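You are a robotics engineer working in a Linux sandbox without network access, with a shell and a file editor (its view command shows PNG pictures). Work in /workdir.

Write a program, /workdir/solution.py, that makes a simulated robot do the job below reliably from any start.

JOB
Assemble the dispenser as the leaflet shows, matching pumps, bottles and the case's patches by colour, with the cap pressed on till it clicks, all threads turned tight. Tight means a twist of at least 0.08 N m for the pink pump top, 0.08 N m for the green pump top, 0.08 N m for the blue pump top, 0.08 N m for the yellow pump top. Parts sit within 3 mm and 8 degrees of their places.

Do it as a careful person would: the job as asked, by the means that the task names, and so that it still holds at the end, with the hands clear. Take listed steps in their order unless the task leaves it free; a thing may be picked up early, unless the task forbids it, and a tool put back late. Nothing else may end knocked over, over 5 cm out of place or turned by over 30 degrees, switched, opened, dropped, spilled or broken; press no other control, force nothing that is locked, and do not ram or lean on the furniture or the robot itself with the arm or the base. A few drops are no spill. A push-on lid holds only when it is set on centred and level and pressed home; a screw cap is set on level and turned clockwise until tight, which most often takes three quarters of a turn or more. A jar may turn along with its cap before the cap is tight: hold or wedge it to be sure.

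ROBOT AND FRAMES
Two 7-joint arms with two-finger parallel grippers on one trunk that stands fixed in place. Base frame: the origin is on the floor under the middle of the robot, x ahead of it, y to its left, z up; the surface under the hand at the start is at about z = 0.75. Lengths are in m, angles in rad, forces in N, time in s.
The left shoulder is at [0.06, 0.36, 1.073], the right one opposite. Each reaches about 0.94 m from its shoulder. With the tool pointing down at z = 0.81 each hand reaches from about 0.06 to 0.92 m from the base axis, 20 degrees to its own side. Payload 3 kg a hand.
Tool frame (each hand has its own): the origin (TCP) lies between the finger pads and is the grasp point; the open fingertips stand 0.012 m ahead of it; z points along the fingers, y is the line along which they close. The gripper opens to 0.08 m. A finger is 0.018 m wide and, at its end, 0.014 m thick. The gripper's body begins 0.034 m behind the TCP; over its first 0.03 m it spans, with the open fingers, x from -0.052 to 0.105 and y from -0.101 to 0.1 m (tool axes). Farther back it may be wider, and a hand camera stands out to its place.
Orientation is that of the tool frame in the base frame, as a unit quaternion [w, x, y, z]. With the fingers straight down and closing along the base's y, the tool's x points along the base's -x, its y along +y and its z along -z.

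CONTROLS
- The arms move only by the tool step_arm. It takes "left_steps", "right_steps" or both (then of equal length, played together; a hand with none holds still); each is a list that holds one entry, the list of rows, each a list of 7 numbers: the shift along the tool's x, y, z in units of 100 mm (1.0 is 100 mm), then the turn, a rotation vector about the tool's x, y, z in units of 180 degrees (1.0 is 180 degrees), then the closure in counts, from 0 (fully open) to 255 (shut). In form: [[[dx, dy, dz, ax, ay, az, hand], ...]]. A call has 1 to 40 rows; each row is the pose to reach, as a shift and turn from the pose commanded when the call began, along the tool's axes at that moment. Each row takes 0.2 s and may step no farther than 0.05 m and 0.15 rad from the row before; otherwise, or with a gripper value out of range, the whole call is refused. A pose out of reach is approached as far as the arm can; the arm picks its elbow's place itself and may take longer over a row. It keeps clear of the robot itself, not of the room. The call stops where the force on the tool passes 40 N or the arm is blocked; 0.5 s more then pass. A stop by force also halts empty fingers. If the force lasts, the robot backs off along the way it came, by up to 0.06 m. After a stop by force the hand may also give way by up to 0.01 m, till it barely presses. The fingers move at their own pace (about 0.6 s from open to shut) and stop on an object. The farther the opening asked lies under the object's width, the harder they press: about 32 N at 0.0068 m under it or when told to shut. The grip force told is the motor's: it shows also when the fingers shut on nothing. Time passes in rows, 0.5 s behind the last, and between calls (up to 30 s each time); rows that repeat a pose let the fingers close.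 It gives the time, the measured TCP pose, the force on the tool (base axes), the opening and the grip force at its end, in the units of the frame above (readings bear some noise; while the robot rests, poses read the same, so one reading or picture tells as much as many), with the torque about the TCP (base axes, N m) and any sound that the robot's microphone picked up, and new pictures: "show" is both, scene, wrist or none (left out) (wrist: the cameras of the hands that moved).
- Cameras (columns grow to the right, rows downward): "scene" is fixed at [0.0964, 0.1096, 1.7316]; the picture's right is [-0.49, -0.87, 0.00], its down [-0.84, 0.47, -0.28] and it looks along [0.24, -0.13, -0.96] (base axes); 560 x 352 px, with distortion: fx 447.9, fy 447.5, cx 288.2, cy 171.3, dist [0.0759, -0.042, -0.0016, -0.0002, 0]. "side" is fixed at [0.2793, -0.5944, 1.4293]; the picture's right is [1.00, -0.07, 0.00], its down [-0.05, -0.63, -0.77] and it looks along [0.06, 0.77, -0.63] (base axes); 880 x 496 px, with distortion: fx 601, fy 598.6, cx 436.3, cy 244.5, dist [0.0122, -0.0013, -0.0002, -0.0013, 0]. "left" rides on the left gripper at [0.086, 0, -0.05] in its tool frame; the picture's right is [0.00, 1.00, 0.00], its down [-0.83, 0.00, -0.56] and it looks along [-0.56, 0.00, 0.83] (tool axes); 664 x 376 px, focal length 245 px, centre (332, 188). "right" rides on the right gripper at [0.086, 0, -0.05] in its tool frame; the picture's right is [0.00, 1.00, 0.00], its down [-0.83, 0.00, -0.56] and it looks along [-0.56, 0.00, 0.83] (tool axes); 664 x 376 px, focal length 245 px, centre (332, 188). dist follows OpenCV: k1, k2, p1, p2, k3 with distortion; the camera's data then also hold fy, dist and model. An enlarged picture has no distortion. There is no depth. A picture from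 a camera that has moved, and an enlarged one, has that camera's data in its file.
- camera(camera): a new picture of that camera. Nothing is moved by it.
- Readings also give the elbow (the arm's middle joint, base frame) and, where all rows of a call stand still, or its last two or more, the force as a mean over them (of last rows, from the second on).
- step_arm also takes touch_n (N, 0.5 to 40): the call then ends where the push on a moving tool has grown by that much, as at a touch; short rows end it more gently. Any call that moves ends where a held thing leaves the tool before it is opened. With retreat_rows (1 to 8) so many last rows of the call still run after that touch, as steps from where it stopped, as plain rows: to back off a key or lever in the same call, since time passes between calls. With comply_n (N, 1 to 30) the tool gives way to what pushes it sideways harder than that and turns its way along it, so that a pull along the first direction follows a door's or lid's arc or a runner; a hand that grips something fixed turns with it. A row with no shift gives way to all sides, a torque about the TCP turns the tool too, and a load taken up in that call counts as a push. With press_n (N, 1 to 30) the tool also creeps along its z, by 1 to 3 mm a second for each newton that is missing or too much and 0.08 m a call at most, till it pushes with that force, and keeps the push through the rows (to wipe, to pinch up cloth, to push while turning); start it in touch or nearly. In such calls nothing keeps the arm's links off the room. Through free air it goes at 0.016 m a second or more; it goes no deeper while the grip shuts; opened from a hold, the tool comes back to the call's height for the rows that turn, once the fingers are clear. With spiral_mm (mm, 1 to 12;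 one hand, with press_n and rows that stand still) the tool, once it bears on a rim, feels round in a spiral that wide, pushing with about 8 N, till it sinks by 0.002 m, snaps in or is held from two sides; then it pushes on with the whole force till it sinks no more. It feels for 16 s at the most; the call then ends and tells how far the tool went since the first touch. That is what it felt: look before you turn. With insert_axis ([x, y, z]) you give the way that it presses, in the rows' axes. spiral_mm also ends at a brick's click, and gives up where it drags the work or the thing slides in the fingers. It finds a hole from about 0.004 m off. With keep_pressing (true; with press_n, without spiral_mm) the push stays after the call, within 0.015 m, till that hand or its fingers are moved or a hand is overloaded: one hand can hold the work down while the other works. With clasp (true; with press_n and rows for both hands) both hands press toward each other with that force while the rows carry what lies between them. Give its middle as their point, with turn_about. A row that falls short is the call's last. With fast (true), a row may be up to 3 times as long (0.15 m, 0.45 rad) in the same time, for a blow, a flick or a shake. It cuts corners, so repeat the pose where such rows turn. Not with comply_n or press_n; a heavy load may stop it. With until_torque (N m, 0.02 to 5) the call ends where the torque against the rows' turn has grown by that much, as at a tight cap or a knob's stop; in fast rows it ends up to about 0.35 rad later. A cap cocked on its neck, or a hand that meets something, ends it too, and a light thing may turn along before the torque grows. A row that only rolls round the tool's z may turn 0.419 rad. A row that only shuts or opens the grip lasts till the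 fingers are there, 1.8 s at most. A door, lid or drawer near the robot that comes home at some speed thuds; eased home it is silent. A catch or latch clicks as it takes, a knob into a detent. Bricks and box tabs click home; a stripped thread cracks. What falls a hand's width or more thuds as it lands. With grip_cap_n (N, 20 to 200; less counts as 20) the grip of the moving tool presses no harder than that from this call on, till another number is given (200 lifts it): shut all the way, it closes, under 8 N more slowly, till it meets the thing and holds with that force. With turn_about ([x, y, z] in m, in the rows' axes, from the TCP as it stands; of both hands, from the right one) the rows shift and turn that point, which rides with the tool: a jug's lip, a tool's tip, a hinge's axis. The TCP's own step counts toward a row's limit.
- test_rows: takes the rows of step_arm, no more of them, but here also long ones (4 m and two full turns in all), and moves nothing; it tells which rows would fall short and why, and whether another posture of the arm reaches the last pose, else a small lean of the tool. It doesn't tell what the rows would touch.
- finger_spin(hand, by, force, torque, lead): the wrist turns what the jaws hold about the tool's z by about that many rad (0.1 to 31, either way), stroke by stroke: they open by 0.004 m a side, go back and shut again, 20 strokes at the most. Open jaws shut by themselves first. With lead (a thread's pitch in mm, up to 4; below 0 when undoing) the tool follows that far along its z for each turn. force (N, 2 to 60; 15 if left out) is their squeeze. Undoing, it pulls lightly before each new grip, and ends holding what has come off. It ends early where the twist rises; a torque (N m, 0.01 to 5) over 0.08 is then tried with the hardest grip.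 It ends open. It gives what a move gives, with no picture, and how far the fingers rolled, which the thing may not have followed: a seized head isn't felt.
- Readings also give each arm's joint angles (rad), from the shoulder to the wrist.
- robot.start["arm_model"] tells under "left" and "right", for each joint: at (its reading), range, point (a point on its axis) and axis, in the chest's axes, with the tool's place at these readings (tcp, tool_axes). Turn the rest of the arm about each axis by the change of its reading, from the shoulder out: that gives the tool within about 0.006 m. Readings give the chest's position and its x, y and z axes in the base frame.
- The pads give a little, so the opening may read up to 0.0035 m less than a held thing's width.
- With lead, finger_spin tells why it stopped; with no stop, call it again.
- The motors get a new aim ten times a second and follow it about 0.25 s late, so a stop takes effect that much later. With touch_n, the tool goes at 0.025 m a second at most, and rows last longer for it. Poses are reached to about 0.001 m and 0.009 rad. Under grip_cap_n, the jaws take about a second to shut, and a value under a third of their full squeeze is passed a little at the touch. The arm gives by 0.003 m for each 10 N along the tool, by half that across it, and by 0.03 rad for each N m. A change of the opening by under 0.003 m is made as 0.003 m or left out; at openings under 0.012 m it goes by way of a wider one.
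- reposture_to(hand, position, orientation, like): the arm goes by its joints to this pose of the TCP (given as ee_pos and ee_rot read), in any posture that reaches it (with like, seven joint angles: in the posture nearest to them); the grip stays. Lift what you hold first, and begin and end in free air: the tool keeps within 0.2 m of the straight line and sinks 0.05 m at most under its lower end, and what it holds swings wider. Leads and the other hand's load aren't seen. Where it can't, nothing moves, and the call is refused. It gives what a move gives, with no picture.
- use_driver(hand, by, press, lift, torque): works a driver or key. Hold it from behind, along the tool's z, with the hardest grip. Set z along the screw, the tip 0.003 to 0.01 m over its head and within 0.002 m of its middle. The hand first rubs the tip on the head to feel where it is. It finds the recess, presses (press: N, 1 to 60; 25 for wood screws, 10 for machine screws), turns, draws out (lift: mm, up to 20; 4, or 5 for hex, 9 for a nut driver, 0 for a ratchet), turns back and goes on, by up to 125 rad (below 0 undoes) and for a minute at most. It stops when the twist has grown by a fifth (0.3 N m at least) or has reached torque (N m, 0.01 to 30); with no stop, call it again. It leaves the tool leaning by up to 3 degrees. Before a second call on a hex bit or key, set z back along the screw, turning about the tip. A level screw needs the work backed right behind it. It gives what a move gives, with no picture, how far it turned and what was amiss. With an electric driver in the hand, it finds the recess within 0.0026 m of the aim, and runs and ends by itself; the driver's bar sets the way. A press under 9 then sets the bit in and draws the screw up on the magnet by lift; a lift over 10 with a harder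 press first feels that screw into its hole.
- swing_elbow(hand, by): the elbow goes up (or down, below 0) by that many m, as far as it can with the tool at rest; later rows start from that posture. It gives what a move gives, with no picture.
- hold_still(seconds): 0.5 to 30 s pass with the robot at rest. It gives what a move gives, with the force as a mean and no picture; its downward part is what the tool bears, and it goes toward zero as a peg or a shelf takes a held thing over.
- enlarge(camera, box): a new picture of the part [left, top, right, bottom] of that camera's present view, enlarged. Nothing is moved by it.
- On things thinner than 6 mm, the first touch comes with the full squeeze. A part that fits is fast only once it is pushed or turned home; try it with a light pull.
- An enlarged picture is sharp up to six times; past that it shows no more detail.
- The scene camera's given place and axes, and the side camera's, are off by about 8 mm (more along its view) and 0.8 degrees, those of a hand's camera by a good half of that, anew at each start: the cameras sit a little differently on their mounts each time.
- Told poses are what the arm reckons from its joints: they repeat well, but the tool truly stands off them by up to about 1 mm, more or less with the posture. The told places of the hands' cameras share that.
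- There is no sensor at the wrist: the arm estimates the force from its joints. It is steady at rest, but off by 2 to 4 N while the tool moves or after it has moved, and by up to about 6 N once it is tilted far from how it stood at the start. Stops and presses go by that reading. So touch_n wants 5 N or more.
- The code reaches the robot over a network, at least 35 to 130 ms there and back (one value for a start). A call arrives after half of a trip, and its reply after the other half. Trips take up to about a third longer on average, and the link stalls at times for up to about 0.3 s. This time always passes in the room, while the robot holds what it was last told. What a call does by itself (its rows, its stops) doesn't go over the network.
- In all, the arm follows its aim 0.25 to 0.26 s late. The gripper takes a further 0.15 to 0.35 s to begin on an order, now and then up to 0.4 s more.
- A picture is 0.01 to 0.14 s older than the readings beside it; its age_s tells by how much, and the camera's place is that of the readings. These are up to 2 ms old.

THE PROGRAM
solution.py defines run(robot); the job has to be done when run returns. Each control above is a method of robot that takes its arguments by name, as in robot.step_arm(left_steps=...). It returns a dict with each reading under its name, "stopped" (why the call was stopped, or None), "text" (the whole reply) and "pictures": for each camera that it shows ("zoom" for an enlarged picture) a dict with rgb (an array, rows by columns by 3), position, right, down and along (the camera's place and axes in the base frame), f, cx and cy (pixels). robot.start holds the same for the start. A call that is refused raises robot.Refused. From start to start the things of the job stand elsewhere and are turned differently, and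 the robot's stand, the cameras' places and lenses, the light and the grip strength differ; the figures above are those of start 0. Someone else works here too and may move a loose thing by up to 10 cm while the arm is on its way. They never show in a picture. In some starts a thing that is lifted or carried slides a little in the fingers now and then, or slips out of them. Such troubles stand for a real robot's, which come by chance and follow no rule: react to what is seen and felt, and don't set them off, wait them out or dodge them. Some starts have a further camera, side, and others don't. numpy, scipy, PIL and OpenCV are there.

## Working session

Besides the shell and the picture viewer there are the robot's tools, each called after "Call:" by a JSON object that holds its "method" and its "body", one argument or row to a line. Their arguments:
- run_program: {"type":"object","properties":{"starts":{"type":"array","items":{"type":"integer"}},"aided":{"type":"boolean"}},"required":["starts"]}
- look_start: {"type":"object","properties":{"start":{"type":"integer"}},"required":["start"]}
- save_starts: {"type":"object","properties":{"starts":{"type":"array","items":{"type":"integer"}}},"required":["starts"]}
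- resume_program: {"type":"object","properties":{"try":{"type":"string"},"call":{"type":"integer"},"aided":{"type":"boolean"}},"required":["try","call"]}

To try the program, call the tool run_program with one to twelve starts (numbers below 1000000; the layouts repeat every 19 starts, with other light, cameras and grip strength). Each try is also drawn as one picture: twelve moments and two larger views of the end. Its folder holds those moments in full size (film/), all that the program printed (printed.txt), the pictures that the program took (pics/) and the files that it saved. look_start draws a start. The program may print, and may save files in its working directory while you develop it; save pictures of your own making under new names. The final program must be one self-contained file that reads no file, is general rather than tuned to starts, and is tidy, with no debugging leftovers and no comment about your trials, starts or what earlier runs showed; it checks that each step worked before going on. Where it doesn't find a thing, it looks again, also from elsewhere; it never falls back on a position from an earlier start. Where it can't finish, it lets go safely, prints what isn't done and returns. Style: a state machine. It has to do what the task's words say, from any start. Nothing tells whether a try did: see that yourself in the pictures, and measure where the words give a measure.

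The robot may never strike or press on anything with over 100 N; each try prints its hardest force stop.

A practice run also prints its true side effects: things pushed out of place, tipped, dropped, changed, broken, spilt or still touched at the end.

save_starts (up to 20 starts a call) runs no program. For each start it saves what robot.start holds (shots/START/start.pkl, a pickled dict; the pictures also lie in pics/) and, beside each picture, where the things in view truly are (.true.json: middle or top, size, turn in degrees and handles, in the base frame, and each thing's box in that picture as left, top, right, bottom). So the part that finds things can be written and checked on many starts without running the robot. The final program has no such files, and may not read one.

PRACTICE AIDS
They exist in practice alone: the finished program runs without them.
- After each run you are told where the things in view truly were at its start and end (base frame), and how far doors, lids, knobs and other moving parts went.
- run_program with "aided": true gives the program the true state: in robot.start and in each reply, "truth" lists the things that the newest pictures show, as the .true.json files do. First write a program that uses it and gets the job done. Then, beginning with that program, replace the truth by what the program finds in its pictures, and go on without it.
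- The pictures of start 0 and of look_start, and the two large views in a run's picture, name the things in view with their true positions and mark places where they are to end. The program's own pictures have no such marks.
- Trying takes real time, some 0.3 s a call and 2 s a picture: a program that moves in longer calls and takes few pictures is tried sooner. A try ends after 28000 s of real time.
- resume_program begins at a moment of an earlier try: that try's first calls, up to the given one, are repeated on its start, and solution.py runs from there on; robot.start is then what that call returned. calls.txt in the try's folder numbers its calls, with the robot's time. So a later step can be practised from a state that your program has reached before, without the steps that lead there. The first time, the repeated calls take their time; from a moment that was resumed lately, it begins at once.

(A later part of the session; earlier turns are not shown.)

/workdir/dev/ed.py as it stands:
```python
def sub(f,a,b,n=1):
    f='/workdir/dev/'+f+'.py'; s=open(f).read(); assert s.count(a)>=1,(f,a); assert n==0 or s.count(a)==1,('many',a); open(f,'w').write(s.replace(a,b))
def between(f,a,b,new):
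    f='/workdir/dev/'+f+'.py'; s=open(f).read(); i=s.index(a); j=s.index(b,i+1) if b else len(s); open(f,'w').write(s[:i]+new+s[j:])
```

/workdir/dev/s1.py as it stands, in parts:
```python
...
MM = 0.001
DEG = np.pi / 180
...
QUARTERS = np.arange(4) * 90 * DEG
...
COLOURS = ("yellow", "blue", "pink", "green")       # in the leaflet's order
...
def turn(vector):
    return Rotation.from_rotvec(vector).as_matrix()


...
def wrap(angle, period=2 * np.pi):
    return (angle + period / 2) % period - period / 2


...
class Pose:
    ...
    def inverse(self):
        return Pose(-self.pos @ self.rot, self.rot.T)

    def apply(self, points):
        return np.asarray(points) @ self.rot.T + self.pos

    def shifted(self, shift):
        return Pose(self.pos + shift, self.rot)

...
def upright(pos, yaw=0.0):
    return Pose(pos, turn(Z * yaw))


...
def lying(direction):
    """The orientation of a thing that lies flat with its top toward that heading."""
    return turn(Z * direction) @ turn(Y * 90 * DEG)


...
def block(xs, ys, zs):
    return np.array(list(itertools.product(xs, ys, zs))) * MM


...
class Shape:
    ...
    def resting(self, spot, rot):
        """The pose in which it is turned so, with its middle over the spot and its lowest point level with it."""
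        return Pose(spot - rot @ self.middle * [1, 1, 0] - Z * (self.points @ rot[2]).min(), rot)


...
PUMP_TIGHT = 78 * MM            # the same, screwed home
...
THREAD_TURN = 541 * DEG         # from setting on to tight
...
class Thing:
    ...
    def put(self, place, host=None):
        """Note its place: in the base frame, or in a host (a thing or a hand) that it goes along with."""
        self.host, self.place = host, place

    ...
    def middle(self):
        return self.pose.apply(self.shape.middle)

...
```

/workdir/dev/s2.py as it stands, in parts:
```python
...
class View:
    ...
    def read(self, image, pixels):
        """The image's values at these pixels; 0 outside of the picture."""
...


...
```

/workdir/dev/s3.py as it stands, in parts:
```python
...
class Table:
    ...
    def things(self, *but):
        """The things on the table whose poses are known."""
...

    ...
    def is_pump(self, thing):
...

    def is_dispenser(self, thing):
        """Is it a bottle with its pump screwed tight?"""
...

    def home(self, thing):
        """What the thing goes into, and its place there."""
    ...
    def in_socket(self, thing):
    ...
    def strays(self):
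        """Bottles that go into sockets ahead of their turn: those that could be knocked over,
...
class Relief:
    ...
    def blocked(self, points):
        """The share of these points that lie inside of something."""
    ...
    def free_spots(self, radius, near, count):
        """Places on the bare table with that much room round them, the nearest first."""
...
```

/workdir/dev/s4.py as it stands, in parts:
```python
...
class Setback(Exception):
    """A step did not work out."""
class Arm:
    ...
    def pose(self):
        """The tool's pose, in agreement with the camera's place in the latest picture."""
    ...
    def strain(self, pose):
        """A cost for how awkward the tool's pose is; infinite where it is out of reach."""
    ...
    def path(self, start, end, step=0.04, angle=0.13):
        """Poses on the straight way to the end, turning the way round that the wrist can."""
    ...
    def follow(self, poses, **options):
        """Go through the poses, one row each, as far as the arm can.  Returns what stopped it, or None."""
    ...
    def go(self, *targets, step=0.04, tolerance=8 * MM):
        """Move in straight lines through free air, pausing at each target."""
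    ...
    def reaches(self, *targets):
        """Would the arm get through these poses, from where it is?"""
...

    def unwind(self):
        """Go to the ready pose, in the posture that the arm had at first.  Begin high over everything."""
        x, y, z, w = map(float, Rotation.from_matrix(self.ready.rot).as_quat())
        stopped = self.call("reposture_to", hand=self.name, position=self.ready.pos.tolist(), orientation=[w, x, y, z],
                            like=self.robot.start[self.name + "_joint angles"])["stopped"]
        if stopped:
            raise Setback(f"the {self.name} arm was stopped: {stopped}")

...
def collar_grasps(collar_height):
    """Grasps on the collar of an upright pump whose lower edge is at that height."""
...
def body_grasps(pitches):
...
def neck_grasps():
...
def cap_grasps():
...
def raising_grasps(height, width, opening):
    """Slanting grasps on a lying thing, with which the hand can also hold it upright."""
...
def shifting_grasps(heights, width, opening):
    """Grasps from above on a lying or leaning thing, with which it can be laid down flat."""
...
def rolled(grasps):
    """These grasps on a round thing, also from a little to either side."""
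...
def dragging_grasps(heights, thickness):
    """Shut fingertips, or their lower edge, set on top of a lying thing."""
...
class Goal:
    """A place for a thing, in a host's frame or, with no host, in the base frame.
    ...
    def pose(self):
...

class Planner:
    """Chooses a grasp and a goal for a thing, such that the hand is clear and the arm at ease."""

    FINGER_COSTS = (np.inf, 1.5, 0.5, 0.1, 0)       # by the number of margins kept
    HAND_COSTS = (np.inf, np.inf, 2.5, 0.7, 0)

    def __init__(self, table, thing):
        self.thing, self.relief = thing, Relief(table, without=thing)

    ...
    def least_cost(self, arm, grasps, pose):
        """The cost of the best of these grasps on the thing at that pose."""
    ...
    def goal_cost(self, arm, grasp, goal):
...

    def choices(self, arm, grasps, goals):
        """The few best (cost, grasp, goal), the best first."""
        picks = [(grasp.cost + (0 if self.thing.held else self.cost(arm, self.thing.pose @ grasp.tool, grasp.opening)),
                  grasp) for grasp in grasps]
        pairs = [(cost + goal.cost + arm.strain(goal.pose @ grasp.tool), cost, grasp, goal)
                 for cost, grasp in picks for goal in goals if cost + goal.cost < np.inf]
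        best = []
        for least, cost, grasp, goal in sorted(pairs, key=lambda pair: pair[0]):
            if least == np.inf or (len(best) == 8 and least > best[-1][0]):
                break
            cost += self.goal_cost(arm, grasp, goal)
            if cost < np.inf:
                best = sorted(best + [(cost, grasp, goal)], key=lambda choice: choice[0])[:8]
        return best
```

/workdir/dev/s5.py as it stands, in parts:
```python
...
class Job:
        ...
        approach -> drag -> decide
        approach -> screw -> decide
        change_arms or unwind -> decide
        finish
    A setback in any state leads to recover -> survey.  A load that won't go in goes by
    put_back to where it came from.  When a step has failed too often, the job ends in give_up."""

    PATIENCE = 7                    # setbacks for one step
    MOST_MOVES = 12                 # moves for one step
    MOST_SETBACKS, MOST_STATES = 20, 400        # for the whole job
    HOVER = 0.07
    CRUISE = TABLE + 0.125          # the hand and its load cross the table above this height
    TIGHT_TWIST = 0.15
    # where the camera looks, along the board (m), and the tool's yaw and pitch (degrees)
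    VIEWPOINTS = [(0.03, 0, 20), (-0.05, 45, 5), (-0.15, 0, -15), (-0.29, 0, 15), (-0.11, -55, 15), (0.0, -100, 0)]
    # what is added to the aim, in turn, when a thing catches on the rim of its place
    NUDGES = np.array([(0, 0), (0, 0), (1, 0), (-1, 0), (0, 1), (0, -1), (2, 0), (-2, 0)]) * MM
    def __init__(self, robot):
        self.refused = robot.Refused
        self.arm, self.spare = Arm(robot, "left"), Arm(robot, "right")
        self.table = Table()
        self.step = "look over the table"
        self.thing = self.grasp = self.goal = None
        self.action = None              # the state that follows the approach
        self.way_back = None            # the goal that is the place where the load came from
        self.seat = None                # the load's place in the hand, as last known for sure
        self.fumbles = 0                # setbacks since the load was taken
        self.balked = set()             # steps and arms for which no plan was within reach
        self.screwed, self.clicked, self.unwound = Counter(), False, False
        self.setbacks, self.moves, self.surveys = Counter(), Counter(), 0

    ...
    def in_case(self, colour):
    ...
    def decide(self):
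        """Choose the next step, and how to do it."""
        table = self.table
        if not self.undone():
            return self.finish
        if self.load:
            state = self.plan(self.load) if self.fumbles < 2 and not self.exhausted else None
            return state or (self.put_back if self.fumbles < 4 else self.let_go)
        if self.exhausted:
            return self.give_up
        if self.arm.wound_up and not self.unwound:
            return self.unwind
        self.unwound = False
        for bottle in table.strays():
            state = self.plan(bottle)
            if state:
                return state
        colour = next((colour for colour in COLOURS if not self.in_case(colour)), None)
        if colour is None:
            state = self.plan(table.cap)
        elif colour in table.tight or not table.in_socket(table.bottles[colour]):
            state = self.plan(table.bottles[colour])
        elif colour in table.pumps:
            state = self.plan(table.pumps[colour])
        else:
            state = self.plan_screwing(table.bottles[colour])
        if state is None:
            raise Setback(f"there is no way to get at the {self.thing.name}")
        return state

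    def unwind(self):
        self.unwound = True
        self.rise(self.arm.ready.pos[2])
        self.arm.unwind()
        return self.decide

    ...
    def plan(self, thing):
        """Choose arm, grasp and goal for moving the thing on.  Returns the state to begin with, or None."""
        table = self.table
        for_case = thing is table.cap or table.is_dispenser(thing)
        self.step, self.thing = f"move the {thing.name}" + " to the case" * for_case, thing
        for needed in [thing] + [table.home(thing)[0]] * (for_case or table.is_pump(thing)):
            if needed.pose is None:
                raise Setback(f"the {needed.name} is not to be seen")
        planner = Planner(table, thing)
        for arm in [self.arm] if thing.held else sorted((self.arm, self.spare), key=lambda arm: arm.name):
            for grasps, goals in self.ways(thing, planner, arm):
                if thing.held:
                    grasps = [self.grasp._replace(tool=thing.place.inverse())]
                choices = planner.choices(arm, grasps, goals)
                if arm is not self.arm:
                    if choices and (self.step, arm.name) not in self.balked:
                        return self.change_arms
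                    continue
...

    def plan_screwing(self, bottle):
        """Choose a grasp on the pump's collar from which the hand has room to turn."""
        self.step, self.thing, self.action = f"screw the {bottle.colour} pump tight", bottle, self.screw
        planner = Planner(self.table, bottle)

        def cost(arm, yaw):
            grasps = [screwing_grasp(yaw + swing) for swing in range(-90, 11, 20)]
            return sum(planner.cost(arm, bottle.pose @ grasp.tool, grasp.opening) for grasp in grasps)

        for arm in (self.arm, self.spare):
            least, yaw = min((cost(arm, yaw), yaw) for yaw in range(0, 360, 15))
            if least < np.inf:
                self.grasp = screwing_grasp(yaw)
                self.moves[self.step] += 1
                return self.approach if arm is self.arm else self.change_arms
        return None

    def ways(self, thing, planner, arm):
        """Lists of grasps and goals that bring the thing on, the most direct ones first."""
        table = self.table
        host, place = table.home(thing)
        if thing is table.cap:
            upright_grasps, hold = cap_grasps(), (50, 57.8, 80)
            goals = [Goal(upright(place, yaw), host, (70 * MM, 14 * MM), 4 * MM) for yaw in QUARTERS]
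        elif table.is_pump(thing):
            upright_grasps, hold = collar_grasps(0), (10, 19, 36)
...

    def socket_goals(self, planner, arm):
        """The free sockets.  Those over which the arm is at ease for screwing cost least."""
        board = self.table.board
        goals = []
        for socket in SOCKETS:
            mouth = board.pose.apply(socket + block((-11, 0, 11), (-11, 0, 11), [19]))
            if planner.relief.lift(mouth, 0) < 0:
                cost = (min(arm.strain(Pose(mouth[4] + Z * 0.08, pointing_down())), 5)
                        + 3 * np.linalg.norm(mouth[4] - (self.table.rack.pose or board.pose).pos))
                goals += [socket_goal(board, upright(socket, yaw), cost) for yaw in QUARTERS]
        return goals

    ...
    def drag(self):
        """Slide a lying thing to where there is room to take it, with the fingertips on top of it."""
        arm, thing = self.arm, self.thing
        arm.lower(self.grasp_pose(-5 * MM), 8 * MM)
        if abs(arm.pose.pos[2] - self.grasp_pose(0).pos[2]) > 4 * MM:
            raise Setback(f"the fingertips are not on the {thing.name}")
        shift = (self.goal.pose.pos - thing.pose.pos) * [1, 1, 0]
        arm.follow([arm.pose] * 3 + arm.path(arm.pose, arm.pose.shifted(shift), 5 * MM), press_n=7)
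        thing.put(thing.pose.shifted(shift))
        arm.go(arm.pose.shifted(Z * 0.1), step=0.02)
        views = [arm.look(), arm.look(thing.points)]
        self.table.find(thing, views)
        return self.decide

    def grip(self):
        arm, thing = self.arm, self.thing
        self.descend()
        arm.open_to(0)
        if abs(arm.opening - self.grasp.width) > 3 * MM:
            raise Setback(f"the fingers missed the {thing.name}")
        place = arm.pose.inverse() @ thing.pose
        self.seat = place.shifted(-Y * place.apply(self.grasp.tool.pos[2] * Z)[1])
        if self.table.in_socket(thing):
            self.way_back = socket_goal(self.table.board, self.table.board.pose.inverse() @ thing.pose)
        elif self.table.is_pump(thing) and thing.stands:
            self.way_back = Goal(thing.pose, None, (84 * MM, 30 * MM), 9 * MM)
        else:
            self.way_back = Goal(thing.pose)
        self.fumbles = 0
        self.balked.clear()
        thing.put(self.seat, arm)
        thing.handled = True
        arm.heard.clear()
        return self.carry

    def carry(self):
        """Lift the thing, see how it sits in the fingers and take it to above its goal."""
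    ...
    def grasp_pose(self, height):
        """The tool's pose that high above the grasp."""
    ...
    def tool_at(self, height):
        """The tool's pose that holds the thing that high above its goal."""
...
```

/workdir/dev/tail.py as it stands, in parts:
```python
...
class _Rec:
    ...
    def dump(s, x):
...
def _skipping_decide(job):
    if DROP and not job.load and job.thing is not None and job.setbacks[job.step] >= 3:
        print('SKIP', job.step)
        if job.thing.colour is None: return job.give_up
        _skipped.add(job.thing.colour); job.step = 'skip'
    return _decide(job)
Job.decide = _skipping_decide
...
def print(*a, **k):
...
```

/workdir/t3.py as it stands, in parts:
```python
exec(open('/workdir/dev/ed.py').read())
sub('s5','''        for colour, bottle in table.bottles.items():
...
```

```bash
cd /workdir; python3 - <<'EOF'
exec(open('/workdir/dev/ed.py').read())
# ---- planner: variety among the choices
between('s4','''    def choices(self, arm''',None,'''    def choices(self, arm, grasps, goals):
        """The ten best (cost, grasp, goal), the best first, with several grasps among them."""
        picks = [(grasp.cost + (0 if self.thing.held else self.cost(arm, self.thing.pose @ grasp.tool, grasp.opening)),
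                  grasp) for grasp in grasps]
        picks = sorted((pick for pick in picks if pick[0] < np.inf), key=lambda pick: pick[0])
        goals = [goal for goal in goals if goal.cost < np.inf]
        best = []
        for cost, grasp in picks:
            bounds = [cost + goal.cost + arm.strain(goal.pose @ grasp.tool) for goal in goals]
            own, most = [], max(2, 10 // len(picks))
            for bound, goal in sorted(zip(bounds, goals), key=lambda pair: pair[0]):
                if bound >= min(worst_cost(own, most), worst_cost(best, 10)):
                    break
                own = cheapest(own + [(cost + self.goal_cost(arm, grasp, goal), grasp, goal)], most)
            best = cheapest(best + own, 10)
        return best
''')
sub('s4','''class Planner:''','''def cheapest(choices, count):
    return sorted((choice for choice in choices if choice[0] < np.inf), key=lambda choice: choice[0])[:count]


def worst_cost(choices, count):
    """What a further choice has to beat to get among the cheapest that many."""
    return choices[-1][0] if len(choices) == count else np.inf


class Planner:''')
sub('s4','''        picks = sorted((pick for pick in picks if pick[0] < np.inf), key=lambda pick: pick[0])
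''','''        picks = cheapest(picks, len(picks))
''')
sub('s4','''        for cost, grasp in picks:
            bounds''','''        for cost, grasp in picks:
            if not goals or cost + min(goal.cost for goal in goals) >= worst_cost(best, 10):
                break
            bounds''')
# ---- job
between('s5','''        if self.load:
            state = self.plan(self.load)''','''    def unwind(self):''','''        if self.load:
            again = self.fumbles < 2 and not self.exhausted and not self.clearing
            return (again and self.plan(self.load)) or (self.put_back if self.fumbles < 4 else self.let_go)
        if self.exhausted:
            return self.give_up
        if self.arm.wound_up and not self.unwound:
            return self.unwind
        self.unwound = False
        for bottle in table.strays():
            state = bottle not in self.set_aside and self.plan(bottle)
            if state:
                return state
        colour = next((colour for colour in COLOURS if not self.in_case(colour)), None)
        bottle, pump = table.bottles.get(colour), table.pumps.get(colour)
        if colour is None:
            state = self.plan(table.cap)
        elif pump is not None and (table.in_socket(bottle) or self.blocked is pump):
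            state = self.plan(pump)
        elif colour in table.tight or not table.in_socket(bottle):
            state = self.plan(bottle)
        else:
            state = self.plan_screwing(bottle)
        step, thing = self.step, self.thing
        state = state or (self.setbacks[step] and self.plan_clearing(thing))
        if not state:
            self.step = step
            raise Setback(f"there is no way to get at the {thing.name}")
        return state

''')
between('s5','''        planner = Planner(table, thing)
        for arm in [self.arm]''','''    def plan_screwing''','''        self.clearing = False
        return self.choose(self.ways) or self.choose(self.drags)

    def plan_clearing(self, blocked):
        """Choose a neighbour of a thing that the hand can't get at, to be moved aside."""
        table = self.table

        def distance(point):
            return np.linalg.norm((point - blocked.middle)[:2])

        def ways(thing, planner, arm):
            grasps = self.upright_grasps(thing)
            if thing is not table.cap:
                yield grasps, [goal for goal in self.socket_goals(planner, arm) if distance(goal.pose.pos) > 0.14]
            spots = [spot for spot in planner.relief.free_spots(0.07, thing.middle, 80) if distance(spot) > 0.2]
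            yield grasps, [Goal(upright(spot, yaw), cost=3 * np.linalg.norm(spot - thing.middle))
                           for spot in spots for yaw in QUARTERS]

        movable = [thing for thing in table.things(blocked, table.board, table.rack, table.case, *table.pumps.values())
                   if thing.host is None and thing.stands and distance(thing.middle) < 0.14]
        for thing in sorted(movable, key=lambda thing: distance(thing.middle)):
            self.step, self.thing, self.clearing = f"move the {thing.name} aside", thing, True
            state = not self.exhausted and self.choose(ways)
            if state:
                self.set_aside.add(thing)
                self.blocked = blocked
                return state
        return None

    def choose(self, ways):
        """Take the first of these ways that an arm can go.  Returns the state to begin with, or None."""
        thing = self.thing
        planner = Planner(self.table, thing)
        for arm in [self.arm] if thing.held else sorted((self.arm, self.spare), key=lambda arm: arm.name):
            attempt = (self.step, ways.__name__, arm.name)
            for grasps, goals in ways(thing, planner, arm):
                if thing.held:
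                    grasps = [self.grasp._replace(tool=thing.place.inverse())]
                choices = planner.choices(arm, grasps, goals)
                if arm is not self.arm:
                    if choices and attempt not in self.balked:
                        return self.change_arms
                    continue
                skip = max(0, self.setbacks[self.step] - 1)
                for _, self.grasp, self.goal in choices[skip:] + choices[:skip]:
                    ends = [self.tool_at(self.goal.looks[0]), self.tool_at(0)]
                    if not thing.held:
                        ends = [self.grasp_pose(self.HOVER), self.grasp_pose(0), self.grasp_pose(0.11)] + ends
                    if arm.reaches(*ends):
                        self.moves[self.step] += 1
                        self.action = self.grip if self.grasp.width else self.drag
                        return self.carry if thing.held else self.approach
            if arm is self.arm:
                self.balked.add(attempt)
        return None

''')
between('s5','''    def ways(self, thing, planner, arm):''','''    def socket_goals''','''    def upright_grasps(self, thing):
        if thing is self.table.cap:
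            return cap_grasps()
        if self.table.is_pump(thing):
            return collar_grasps(0)
        if self.table.is_dispenser(thing):
            return collar_grasps(PUMP_TIGHT)
        if thing.colour in self.table.pumps:
            return body_grasps((0, 20, 35, -20)) + neck_grasps()
        return body_grasps([45])

    def lying_grasps(self, thing):
        """The grasps for raising it, those for shifting it and those for dragging it."""
        if thing is self.table.cap:
            return raising_grasps(55, 57.8, 80), [], []
        if self.table.is_pump(thing):
            on_head = [grasp._replace(cost=grasp.cost + 3) for grasp in shifting_grasps([27], 16.5, 38)]
            return (rolled(raising_grasps(10, 19, 36)), rolled(shifting_grasps([10], 19, 34)) + on_head,
                    dragging_grasps([7], 19.4) + dragging_grasps([27], 14.2))
        raising = raising_grasps(88, 19, 36) if self.table.is_dispenser(thing) else raising_grasps(66, 22.6, 38)
        return raising, shifting_grasps([45, 25, 12, 66], 22.6, 38), dragging_grasps([45, 25, 12, 66], 22.6)

    def next_goals(self, thing, planner, arm):
        """Where the thing has to go next."""
        table = self.table
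        host, place = table.home(thing)
        if thing is table.cap:
            return [Goal(upright(place, yaw), host, (70 * MM, 14 * MM), 4 * MM) for yaw in QUARTERS]
        if table.is_pump(thing):
            front = (table.case.pose or host.pose).yaw - host.pose.yaw
            return [Goal(upright(place, yaw + THREAD_TURN), host, (84 * MM, 30 * MM), 9 * MM,
                         0.15 * abs(wrap(yaw - front))) for yaw in QUARTERS]
        if table.is_dispenser(thing):
            return [Goal(upright(place, yaw), host, (118 * MM, 62 * MM), 8 * MM, 4.0 * bool(yaw)) for yaw in QUARTERS]
        return self.socket_goals(planner, arm)

    def ways(self, thing, planner, arm):
        """Lists of grasps and goals that bring the thing on, the most direct ones first."""
        goals = self.next_goals(thing, planner, arm)
        if thing.stands and not thing.held:
            yield self.upright_grasps(thing), goals
            return
        raising, shifting, _ = self.lying_grasps(thing)
        yield raising, goals
        spots = planner.relief.free_spots(0.06, thing.middle, 40)[::2]
        if not self.table.is_pump(thing):
            yield raising, [Goal(upright(spot, yaw), cost=np.linalg.norm(spot - thing.middle))
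                            for spot in spots for yaw in np.arange(0, 360, 30) * DEG]
        goals, slope = [], np.clip(thing.pose.tilt - 90 * DEG, -25 * DEG, 25 * DEG)
        for spot, way in itertools.product(spots, np.arange(0, 360, 45) * DEG):
            place = thing.shape.resting(spot, lying(way))
            cost = 3 * planner.least_cost(arm, raising, place)
            goals.append(Goal(place, cost=cost))
            if abs(slope) > 15 * DEG:
                goals.append(Goal(thing.shape.resting(spot, place.rot @ turn(Y * slope)), cost=cost + 5))
        yield shifting, goals

    def drags(self, thing, planner, arm):
        """Places to which a lying thing can slide freely, and where a grasp has room."""
        raising, shifting, dragging = self.lying_grasps(thing)
        if thing.held or thing.stands or not planner.least_cost(arm, dragging, thing.pose) < np.inf:
            return
        core = thing.pose.apply(block((-4, 4), (-6, 6), np.linspace(*thing.shape.middle[2] / MM + [-44, 44], 9)))
        goals = []
        for length, way in itertools.product((0.02, 0.04, 0.07, 0.1), np.arange(0, 360, 15) * DEG):
            shift = turn(Z * way) @ X * length
            rubs = sum(planner.relief.blocked(core + shift * share) for share in np.arange(0.005, length, 0.005) / length)
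            rolls = self.table.is_pump(thing) * abs(shift @ thing.pose.rot[:, 1])
            cost = planner.least_cost(arm, raising + shifting, thing.pose.shifted(shift))
            stroke = shift * 0.022 / max(rolls, 0.022)          # a round thing soon rolls from under the fingers
            goals.append(Goal(thing.pose.shifted(stroke), cost=cost + 10 * (rubs + length + 3 * rolls)))
        yield dragging, goals

''')
sub('s5','''        arm.follow([arm.pose] * 3 + arm.path(arm.pose, arm.pose.shifted(shift), 5 * MM), press_n=7)
        thing.put(thing.pose.shifted(shift))
''','''        pressed = arm.pose.shifted(-Z * 2 * MM)
        arm.follow([pressed] * 2 + arm.path(pressed, pressed.shifted(shift), 5 * MM), touch_n=18)
''')
sub('s5','''        self.balked = set()             # steps and arms for which no plan was within reach
''','''        self.balked = set()             # steps, ways and arms for which no plan was within reach
        self.clearing = False           # is the thing only being moved aside?
        self.blocked = None             # the thing for whose sake others were moved aside
        self.set_aside = set()
''')
sub('s5',"MOST_MOVES = 12 ","MOST_MOVES = 16 ")
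sub('s5','''        thing.handled = True
''','''        thing.handled = True
        if thing is self.blocked and self.goal.host is not None:
            self.blocked = None
            self.set_aside.clear()
''')
sub('tail',"    return _decide(job)","    if _skipped and job.clicked: return job.give_up\n    return _decide(job)")
sub('tail',"job.setbacks[job.step] >= 3","job.setbacks[job.step] >= 4")
EOF
cat > t6.py <<'EOF'
exec(open('/workdir/dev/state.py').read())
CASES=[('021_start114',192,'blue'),('021_start114',252,'pink'),('021_start116',73,'yellow'),('021_start116',210,'pink'),('021_start119',137,'blue'),('021_start119',342,'pink'),('021_start128',216,'blue'),('021_start128',487,'green')]
for run,until,name in CASES[int(sys.argv[1])::2]:
    t,V,truth=state(run,until); p=t.pumps[name]; print(run,name,p.pose and ((p.middle-truth[name+' pump top']['centre'])/MM).round(),p.pose and round(p.pose.tilt/DEG),truth[name+' pump top']['tilt'],flush=True)
    pickle.dump(t,open(f'/tmp/tab_{run}_{name}.pkl','wb'))
EOF
export OMP_NUM_THREADS=1 OPENBLAS_NUM_THREADS=1; python3 dev/plan.py 1 2 4 5 6 7 8 9 12 14 17 18 > o1.txt 2>&1; grep -ci "setback\|error\|no way" o1.txt; grep "green bottle  \|blue bottle  \|arms" o1.txt | cut -c4-140; (python3 t6.py 0 > /tmp/a.txt 2>&1 &); timeout 480 python3 t6.py 1; cat /tmp/a.txt
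```

```text
3
move the blue bottle                 grasp [ 0.  0. 68.] open 40 yaw 29 lean 0 -> yaw 0 lean 0 board cost 0.0 0.0 1.0 cpu 0.2
move the green bottle                grasp [-6.  0. 66.] open 38 yaw 92 lean 45 -> yaw -90 lean 45 board cost 1.5 1.3 2.2 cpu 0.2
move the blue bottle                 grasp [ 0.  0. 68.] open 40 yaw 29 lean 0 -> yaw -98 lean 0 board cost 0.0 0.1 1.0 cpu 0.2
move the green bottle                grasp [-5.  0. 45.] open 38 yaw 4 lean 11 -> yaw 0 lean 11 [0.3444 0.4372 0.7614] cost 3.9 0.6 6.8 c
move the green bottle                grasp [-6.  0. 66.] open 38 yaw -0 lean 45 -> yaw -167 lean 45 board cost 1.5 0.6 3.1 cpu 0.1
move the green bottle                grasp [-6.  0. 66.] open 38 yaw 93 lean 41 -> yaw -85 lean 49 board cost 1.6 1.3 2.2 cpu 0.3
021_start114 pink [ 3. 27. 23.] 168 109
021_start116 pink [ 0. -1. -0.] 98 97
021_start119 pink [-1. -1.  1.] 0 0
021_start114 blue [-0. -0. -0.] 98 97
021_start116 yellow [ 1. -0.  1.] 98 96
021_start119 blue [-0. -1. -0.] 90 90
```

```bash
cd /workdir; grep -i -B3 -A6 "setback\|error\|no way" o1.txt | cut -c1-160 | tail -40; cat /tmp/a.txt; ls /tmp/tab_021*; pgrep -af t6.py; cat dev/plan.py
```

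```text
   move the blue bottle to the case     grasp [ 0.  0. 92.] open 36 yaw -8 lean 0 -> yaw -63 lean 0 case cost 0.0 0.1 1.2 cpu 1.1
   move the pink pump                   grasp [ 0.  0. 14.] open 36 yaw 21 lean 0 -> yaw -82 lean 0 pink bottle cost 0.0 0.5 0.8 cpu 0.3
   move the pink bottle to the case     grasp [-5.  1. 92.] open 36 yaw 67 lean 0 -> yaw 12 lean 0 case cost 1.1 0.3 0.1 cpu 0.3
   SETBACK move the green bottle there is no way to get at the green bottle
   move the pink bottle                 grasp [ 0.  0. 68.] open 40 yaw -43 lean 0 -> yaw -77 lean 0 board cost 0.0 0.1 1.2 cpu 0.1
   move the yellow pump                 grasp [ 0.  0. 14.] open 36 yaw -142 lean 0 -> yaw 45 lean 0 yellow bottle cost 0.0 0.7 0.8 cpu 0.1
   move the yellow bottle to the case   grasp [ 0.  0. 92.] open 36 yaw -31 lean 0 -> yaw -33 lean 0 case cost 0.0 0.3 0.1 cpu 0.2
   move the blue pump                   grasp [ 0.  0. 14.] open 36 yaw -142 lean 0 -> yaw 44 lean 0 blue bottle cost 0.0 0.7 0.6 cpu 0.2
   move the blue bottle to the case     grasp [ 0.  0. 92.] open 36 yaw -47 lean 0 -> yaw -48 lean 0 case cost 0.3 0.1 1.6 cpu 0.4
   move the pink pump                   grasp [ 0.  0. 14.] open 36 yaw 8 lean 0 -> yaw -166 lean 0 pink bottle cost 0.0 0.5 0.8 cpu 0.2
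--
   move the blue bottle to the case     grasp [ 0.  0. 92.] open 36 yaw -100 lean 0 -> yaw -104 lean 0 case cost 0.0 0.4 1.3 cpu 0.3
   move the pink pump                   grasp [ 0.  0. 14.] open 36 yaw -114 lean 0 -> yaw 65 lean 0 pink bottle cost 0.0 0.7 1.1 cpu 0.2
   move the pink bottle to the case     grasp [ 0.  0. 92.] open 36 yaw -11 lean 0 -> yaw -14 lean 0 case cost 0.0 0.5 0.5 cpu 0.3
   SETBACK move the green bottle there is no way to get at the green bottle
   move the yellow pump                 grasp [ 0.  0. 17.] open 36 yaw -6 lean 38 -> yaw -83 lean 38 yellow bottle cost 1.3 2.0 1.5 cpu 0.3
   move the yellow bottle to the case   grasp [ 0.  0. 92.] open 36 yaw 51 lean 0 -> yaw -71 lean 0 case cost 0.0 0.1 0.7 cpu 0.5
   move the blue pump                   grasp [ 0.  0. 16.] open 36 yaw -36 lean 15 -> yaw -24 lean 15 blue bottle cost 0.5 0.7 0.9 cpu 0.2
   move the blue bottle to the case     grasp [ 0.  0. 92.] open 36 yaw -85 lean 0 -> yaw 64 lean 0 case cost 0.0 0.1 1.0 cpu 0.9
   move the pink pump                   grasp [ 0.  0. 17.] open 36 yaw -36 lean 30 -> yaw 67 lean 30 pink bottle cost 1.0 0.6 1.2 cpu 0.3
   move the pink bottle to the case     grasp [ 0.  0. 92.] open 36 yaw -84 lean 0 -> yaw -26 lean 0 case cost 0.0 0.1 0.5 cpu 0.7
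--
            ~~~~~~~~~~^^
  File "s5.py", line 127, in decide
  File "s5.py", line 79, in undone
AttributeError: 'Table' object has no attribute 'tight'
021_start114 blue [-0. -0. -0.] 98 97
021_start116 yellow [ 1. -0.  1.] 98 96
021_start119 blue [-0. -1. -0.] 90 90
021_start128 blue [-1. -0.  0.] 91 90
/tmp/tab_021_start114_blue.pkl
/tmp/tab_021_start114_pink.pkl
/tmp/tab_021_start116_pink.pkl
/tmp/tab_021_start116_yellow.pkl
/tmp/tab_021_start119_blue.pkl
/tmp/tab_021_start119_pink.pkl
/tmp/tab_021_start128_blue.pkl
import sys,os; exec(open('/workdir/dev/vz.py').read())
for _f in ('s4','s5'): exec(compile(open(f'/workdir/dev/{_f}.py').read(),_f+'.py','exec'))
class Fake:
    class Refused(Exception): pass
    start={}
def get_table(s):
    f=f'/tmp/tab{s}.pkl'
    if os.path.exists(f) and not os.environ.get('FRESH'): return pickle.load(open(f,'rb'))
    L=load(f'009_start{s}'); lens=Lens(); t0=time.time()
    ov=[View(p,lens,0.08) for e,p in pics(L,'over')]; V=[View(p,lens,0.08) for tag in('cal','calz') for e,p in pics(L,tag)]
    table=Table(); table.find(table.board,ov); pts=calibrate(lens,ov+V); table.leaflet=Leaflet.among(pts,ov+V); table.update(ov+V); dz=table.height_error(ov+V); lens.error=lens.error.shifted(Z@CAMERA.rot*dz); table.update(ov+V); print('dz %.1f'%(dz/MM),'then %.1f'%(table.height_error(ov+V)/MM))
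    T=truth(s); out=[]
    for th in table.all_things():
        key={'board': 'bottle board', 'rack': 'pump rack', 'case': 'dispenser case', 'cap': 'dispenser cap'}.get(th.name) or th.name.replace('bottle', 'travel bottle').replace('pump', 'pump top')
        dz = {'bottle': 0.0445, 'pump': -0.0185, 'case': 0.03, 'cap': 0.0345, 'board': 0.013, 'rack': 0.044}[th.name.split()[-1]]
        out.append(th.name+(' NONE' if th.pose is None else ' ?' if key not in T else ' %.1f'%np.linalg.norm((th.pose.apply(Z*dz)-T[key]['centre'])/MM)))
    print('start',s,'cpu %.0f'%(time.time()-t0),', '.join(out))
    pickle.dump(table,open(f,'wb')); return table
if __name__=='__main__':
  for s in map(int,sys.argv[1:]):
    job=Job(Fake()); job.table=table=get_table(s); Arm.reaches=lambda *a:True; Arm.wound_up=False
    for k in range(24):
        t0=time.time()
        try: st=job.decide()
        except Setback as e: print('   SETBACK',job.step,e); break
        if st==job.finish: break
        if st==job.change_arms: job.arm,job.spare=job.spare,job.arm; print('   change arms'); continue
        th,a=job.thing,job.arm
        if job.action==job.screw: table.tight.add(th.colour); th.shape=dispenser_shape(th.colour,PUMP_TIGHT); continue
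        pl=Planner(table,th); p,q=job.grasp_pose(0),job.tool_at(0)
        print('   %-36s'%job.step,'grasp',(job.grasp.tool.pos/MM).round(0),'open %.0f'%(job.grasp.opening/MM),'yaw %.0f lean %.0f'%(a.yaw(p)/DEG,180-p.tilt/DEG),'-> yaw %.0f lean %.0f'%(a.yaw(q)/DEG,180-q.tilt/DEG),job.goal.host.name if job.goal.host else job.goal.pose.pos,'cost %.1f %.1f %.1f'%(job.grasp.cost,pl.cost(a,p,job.grasp.opening),pl.goal_cost(a,job.grasp,job.goal)),'cpu %.1f'%(time.time()-t0))
        g=job.goal
        th.put(g.pose); table.note_arrivals()
        if th is table.cap and g.host: job.clicked=True
```

```bash
cd /workdir; wc dev/s*.py dev/tail.py; cat dev/build.sh
```

```text
   368   1885  14672 dev/s1.py
   382   2379  20243 dev/s2.py
   342   2159  18305 dev/s3.py
   377   2259  17721 dev/s4.py
   611   3156  29817 dev/s5.py
    63    284   4221 dev/state.py
    23    128   1612 dev/stats.py
   116    876   6686 dev/tail.py
  2282  13126 113277 total
#!/bin/bash
cd /workdir
if [ "$1" = final ]; then cat dev/s[1-5].py > solution.py; else cat dev/s[1-5].py dev/tail.py > solution.py; fi
python3 -c "import ast;ast.parse(open('solution.py').read())" && wc -l solution.py
```

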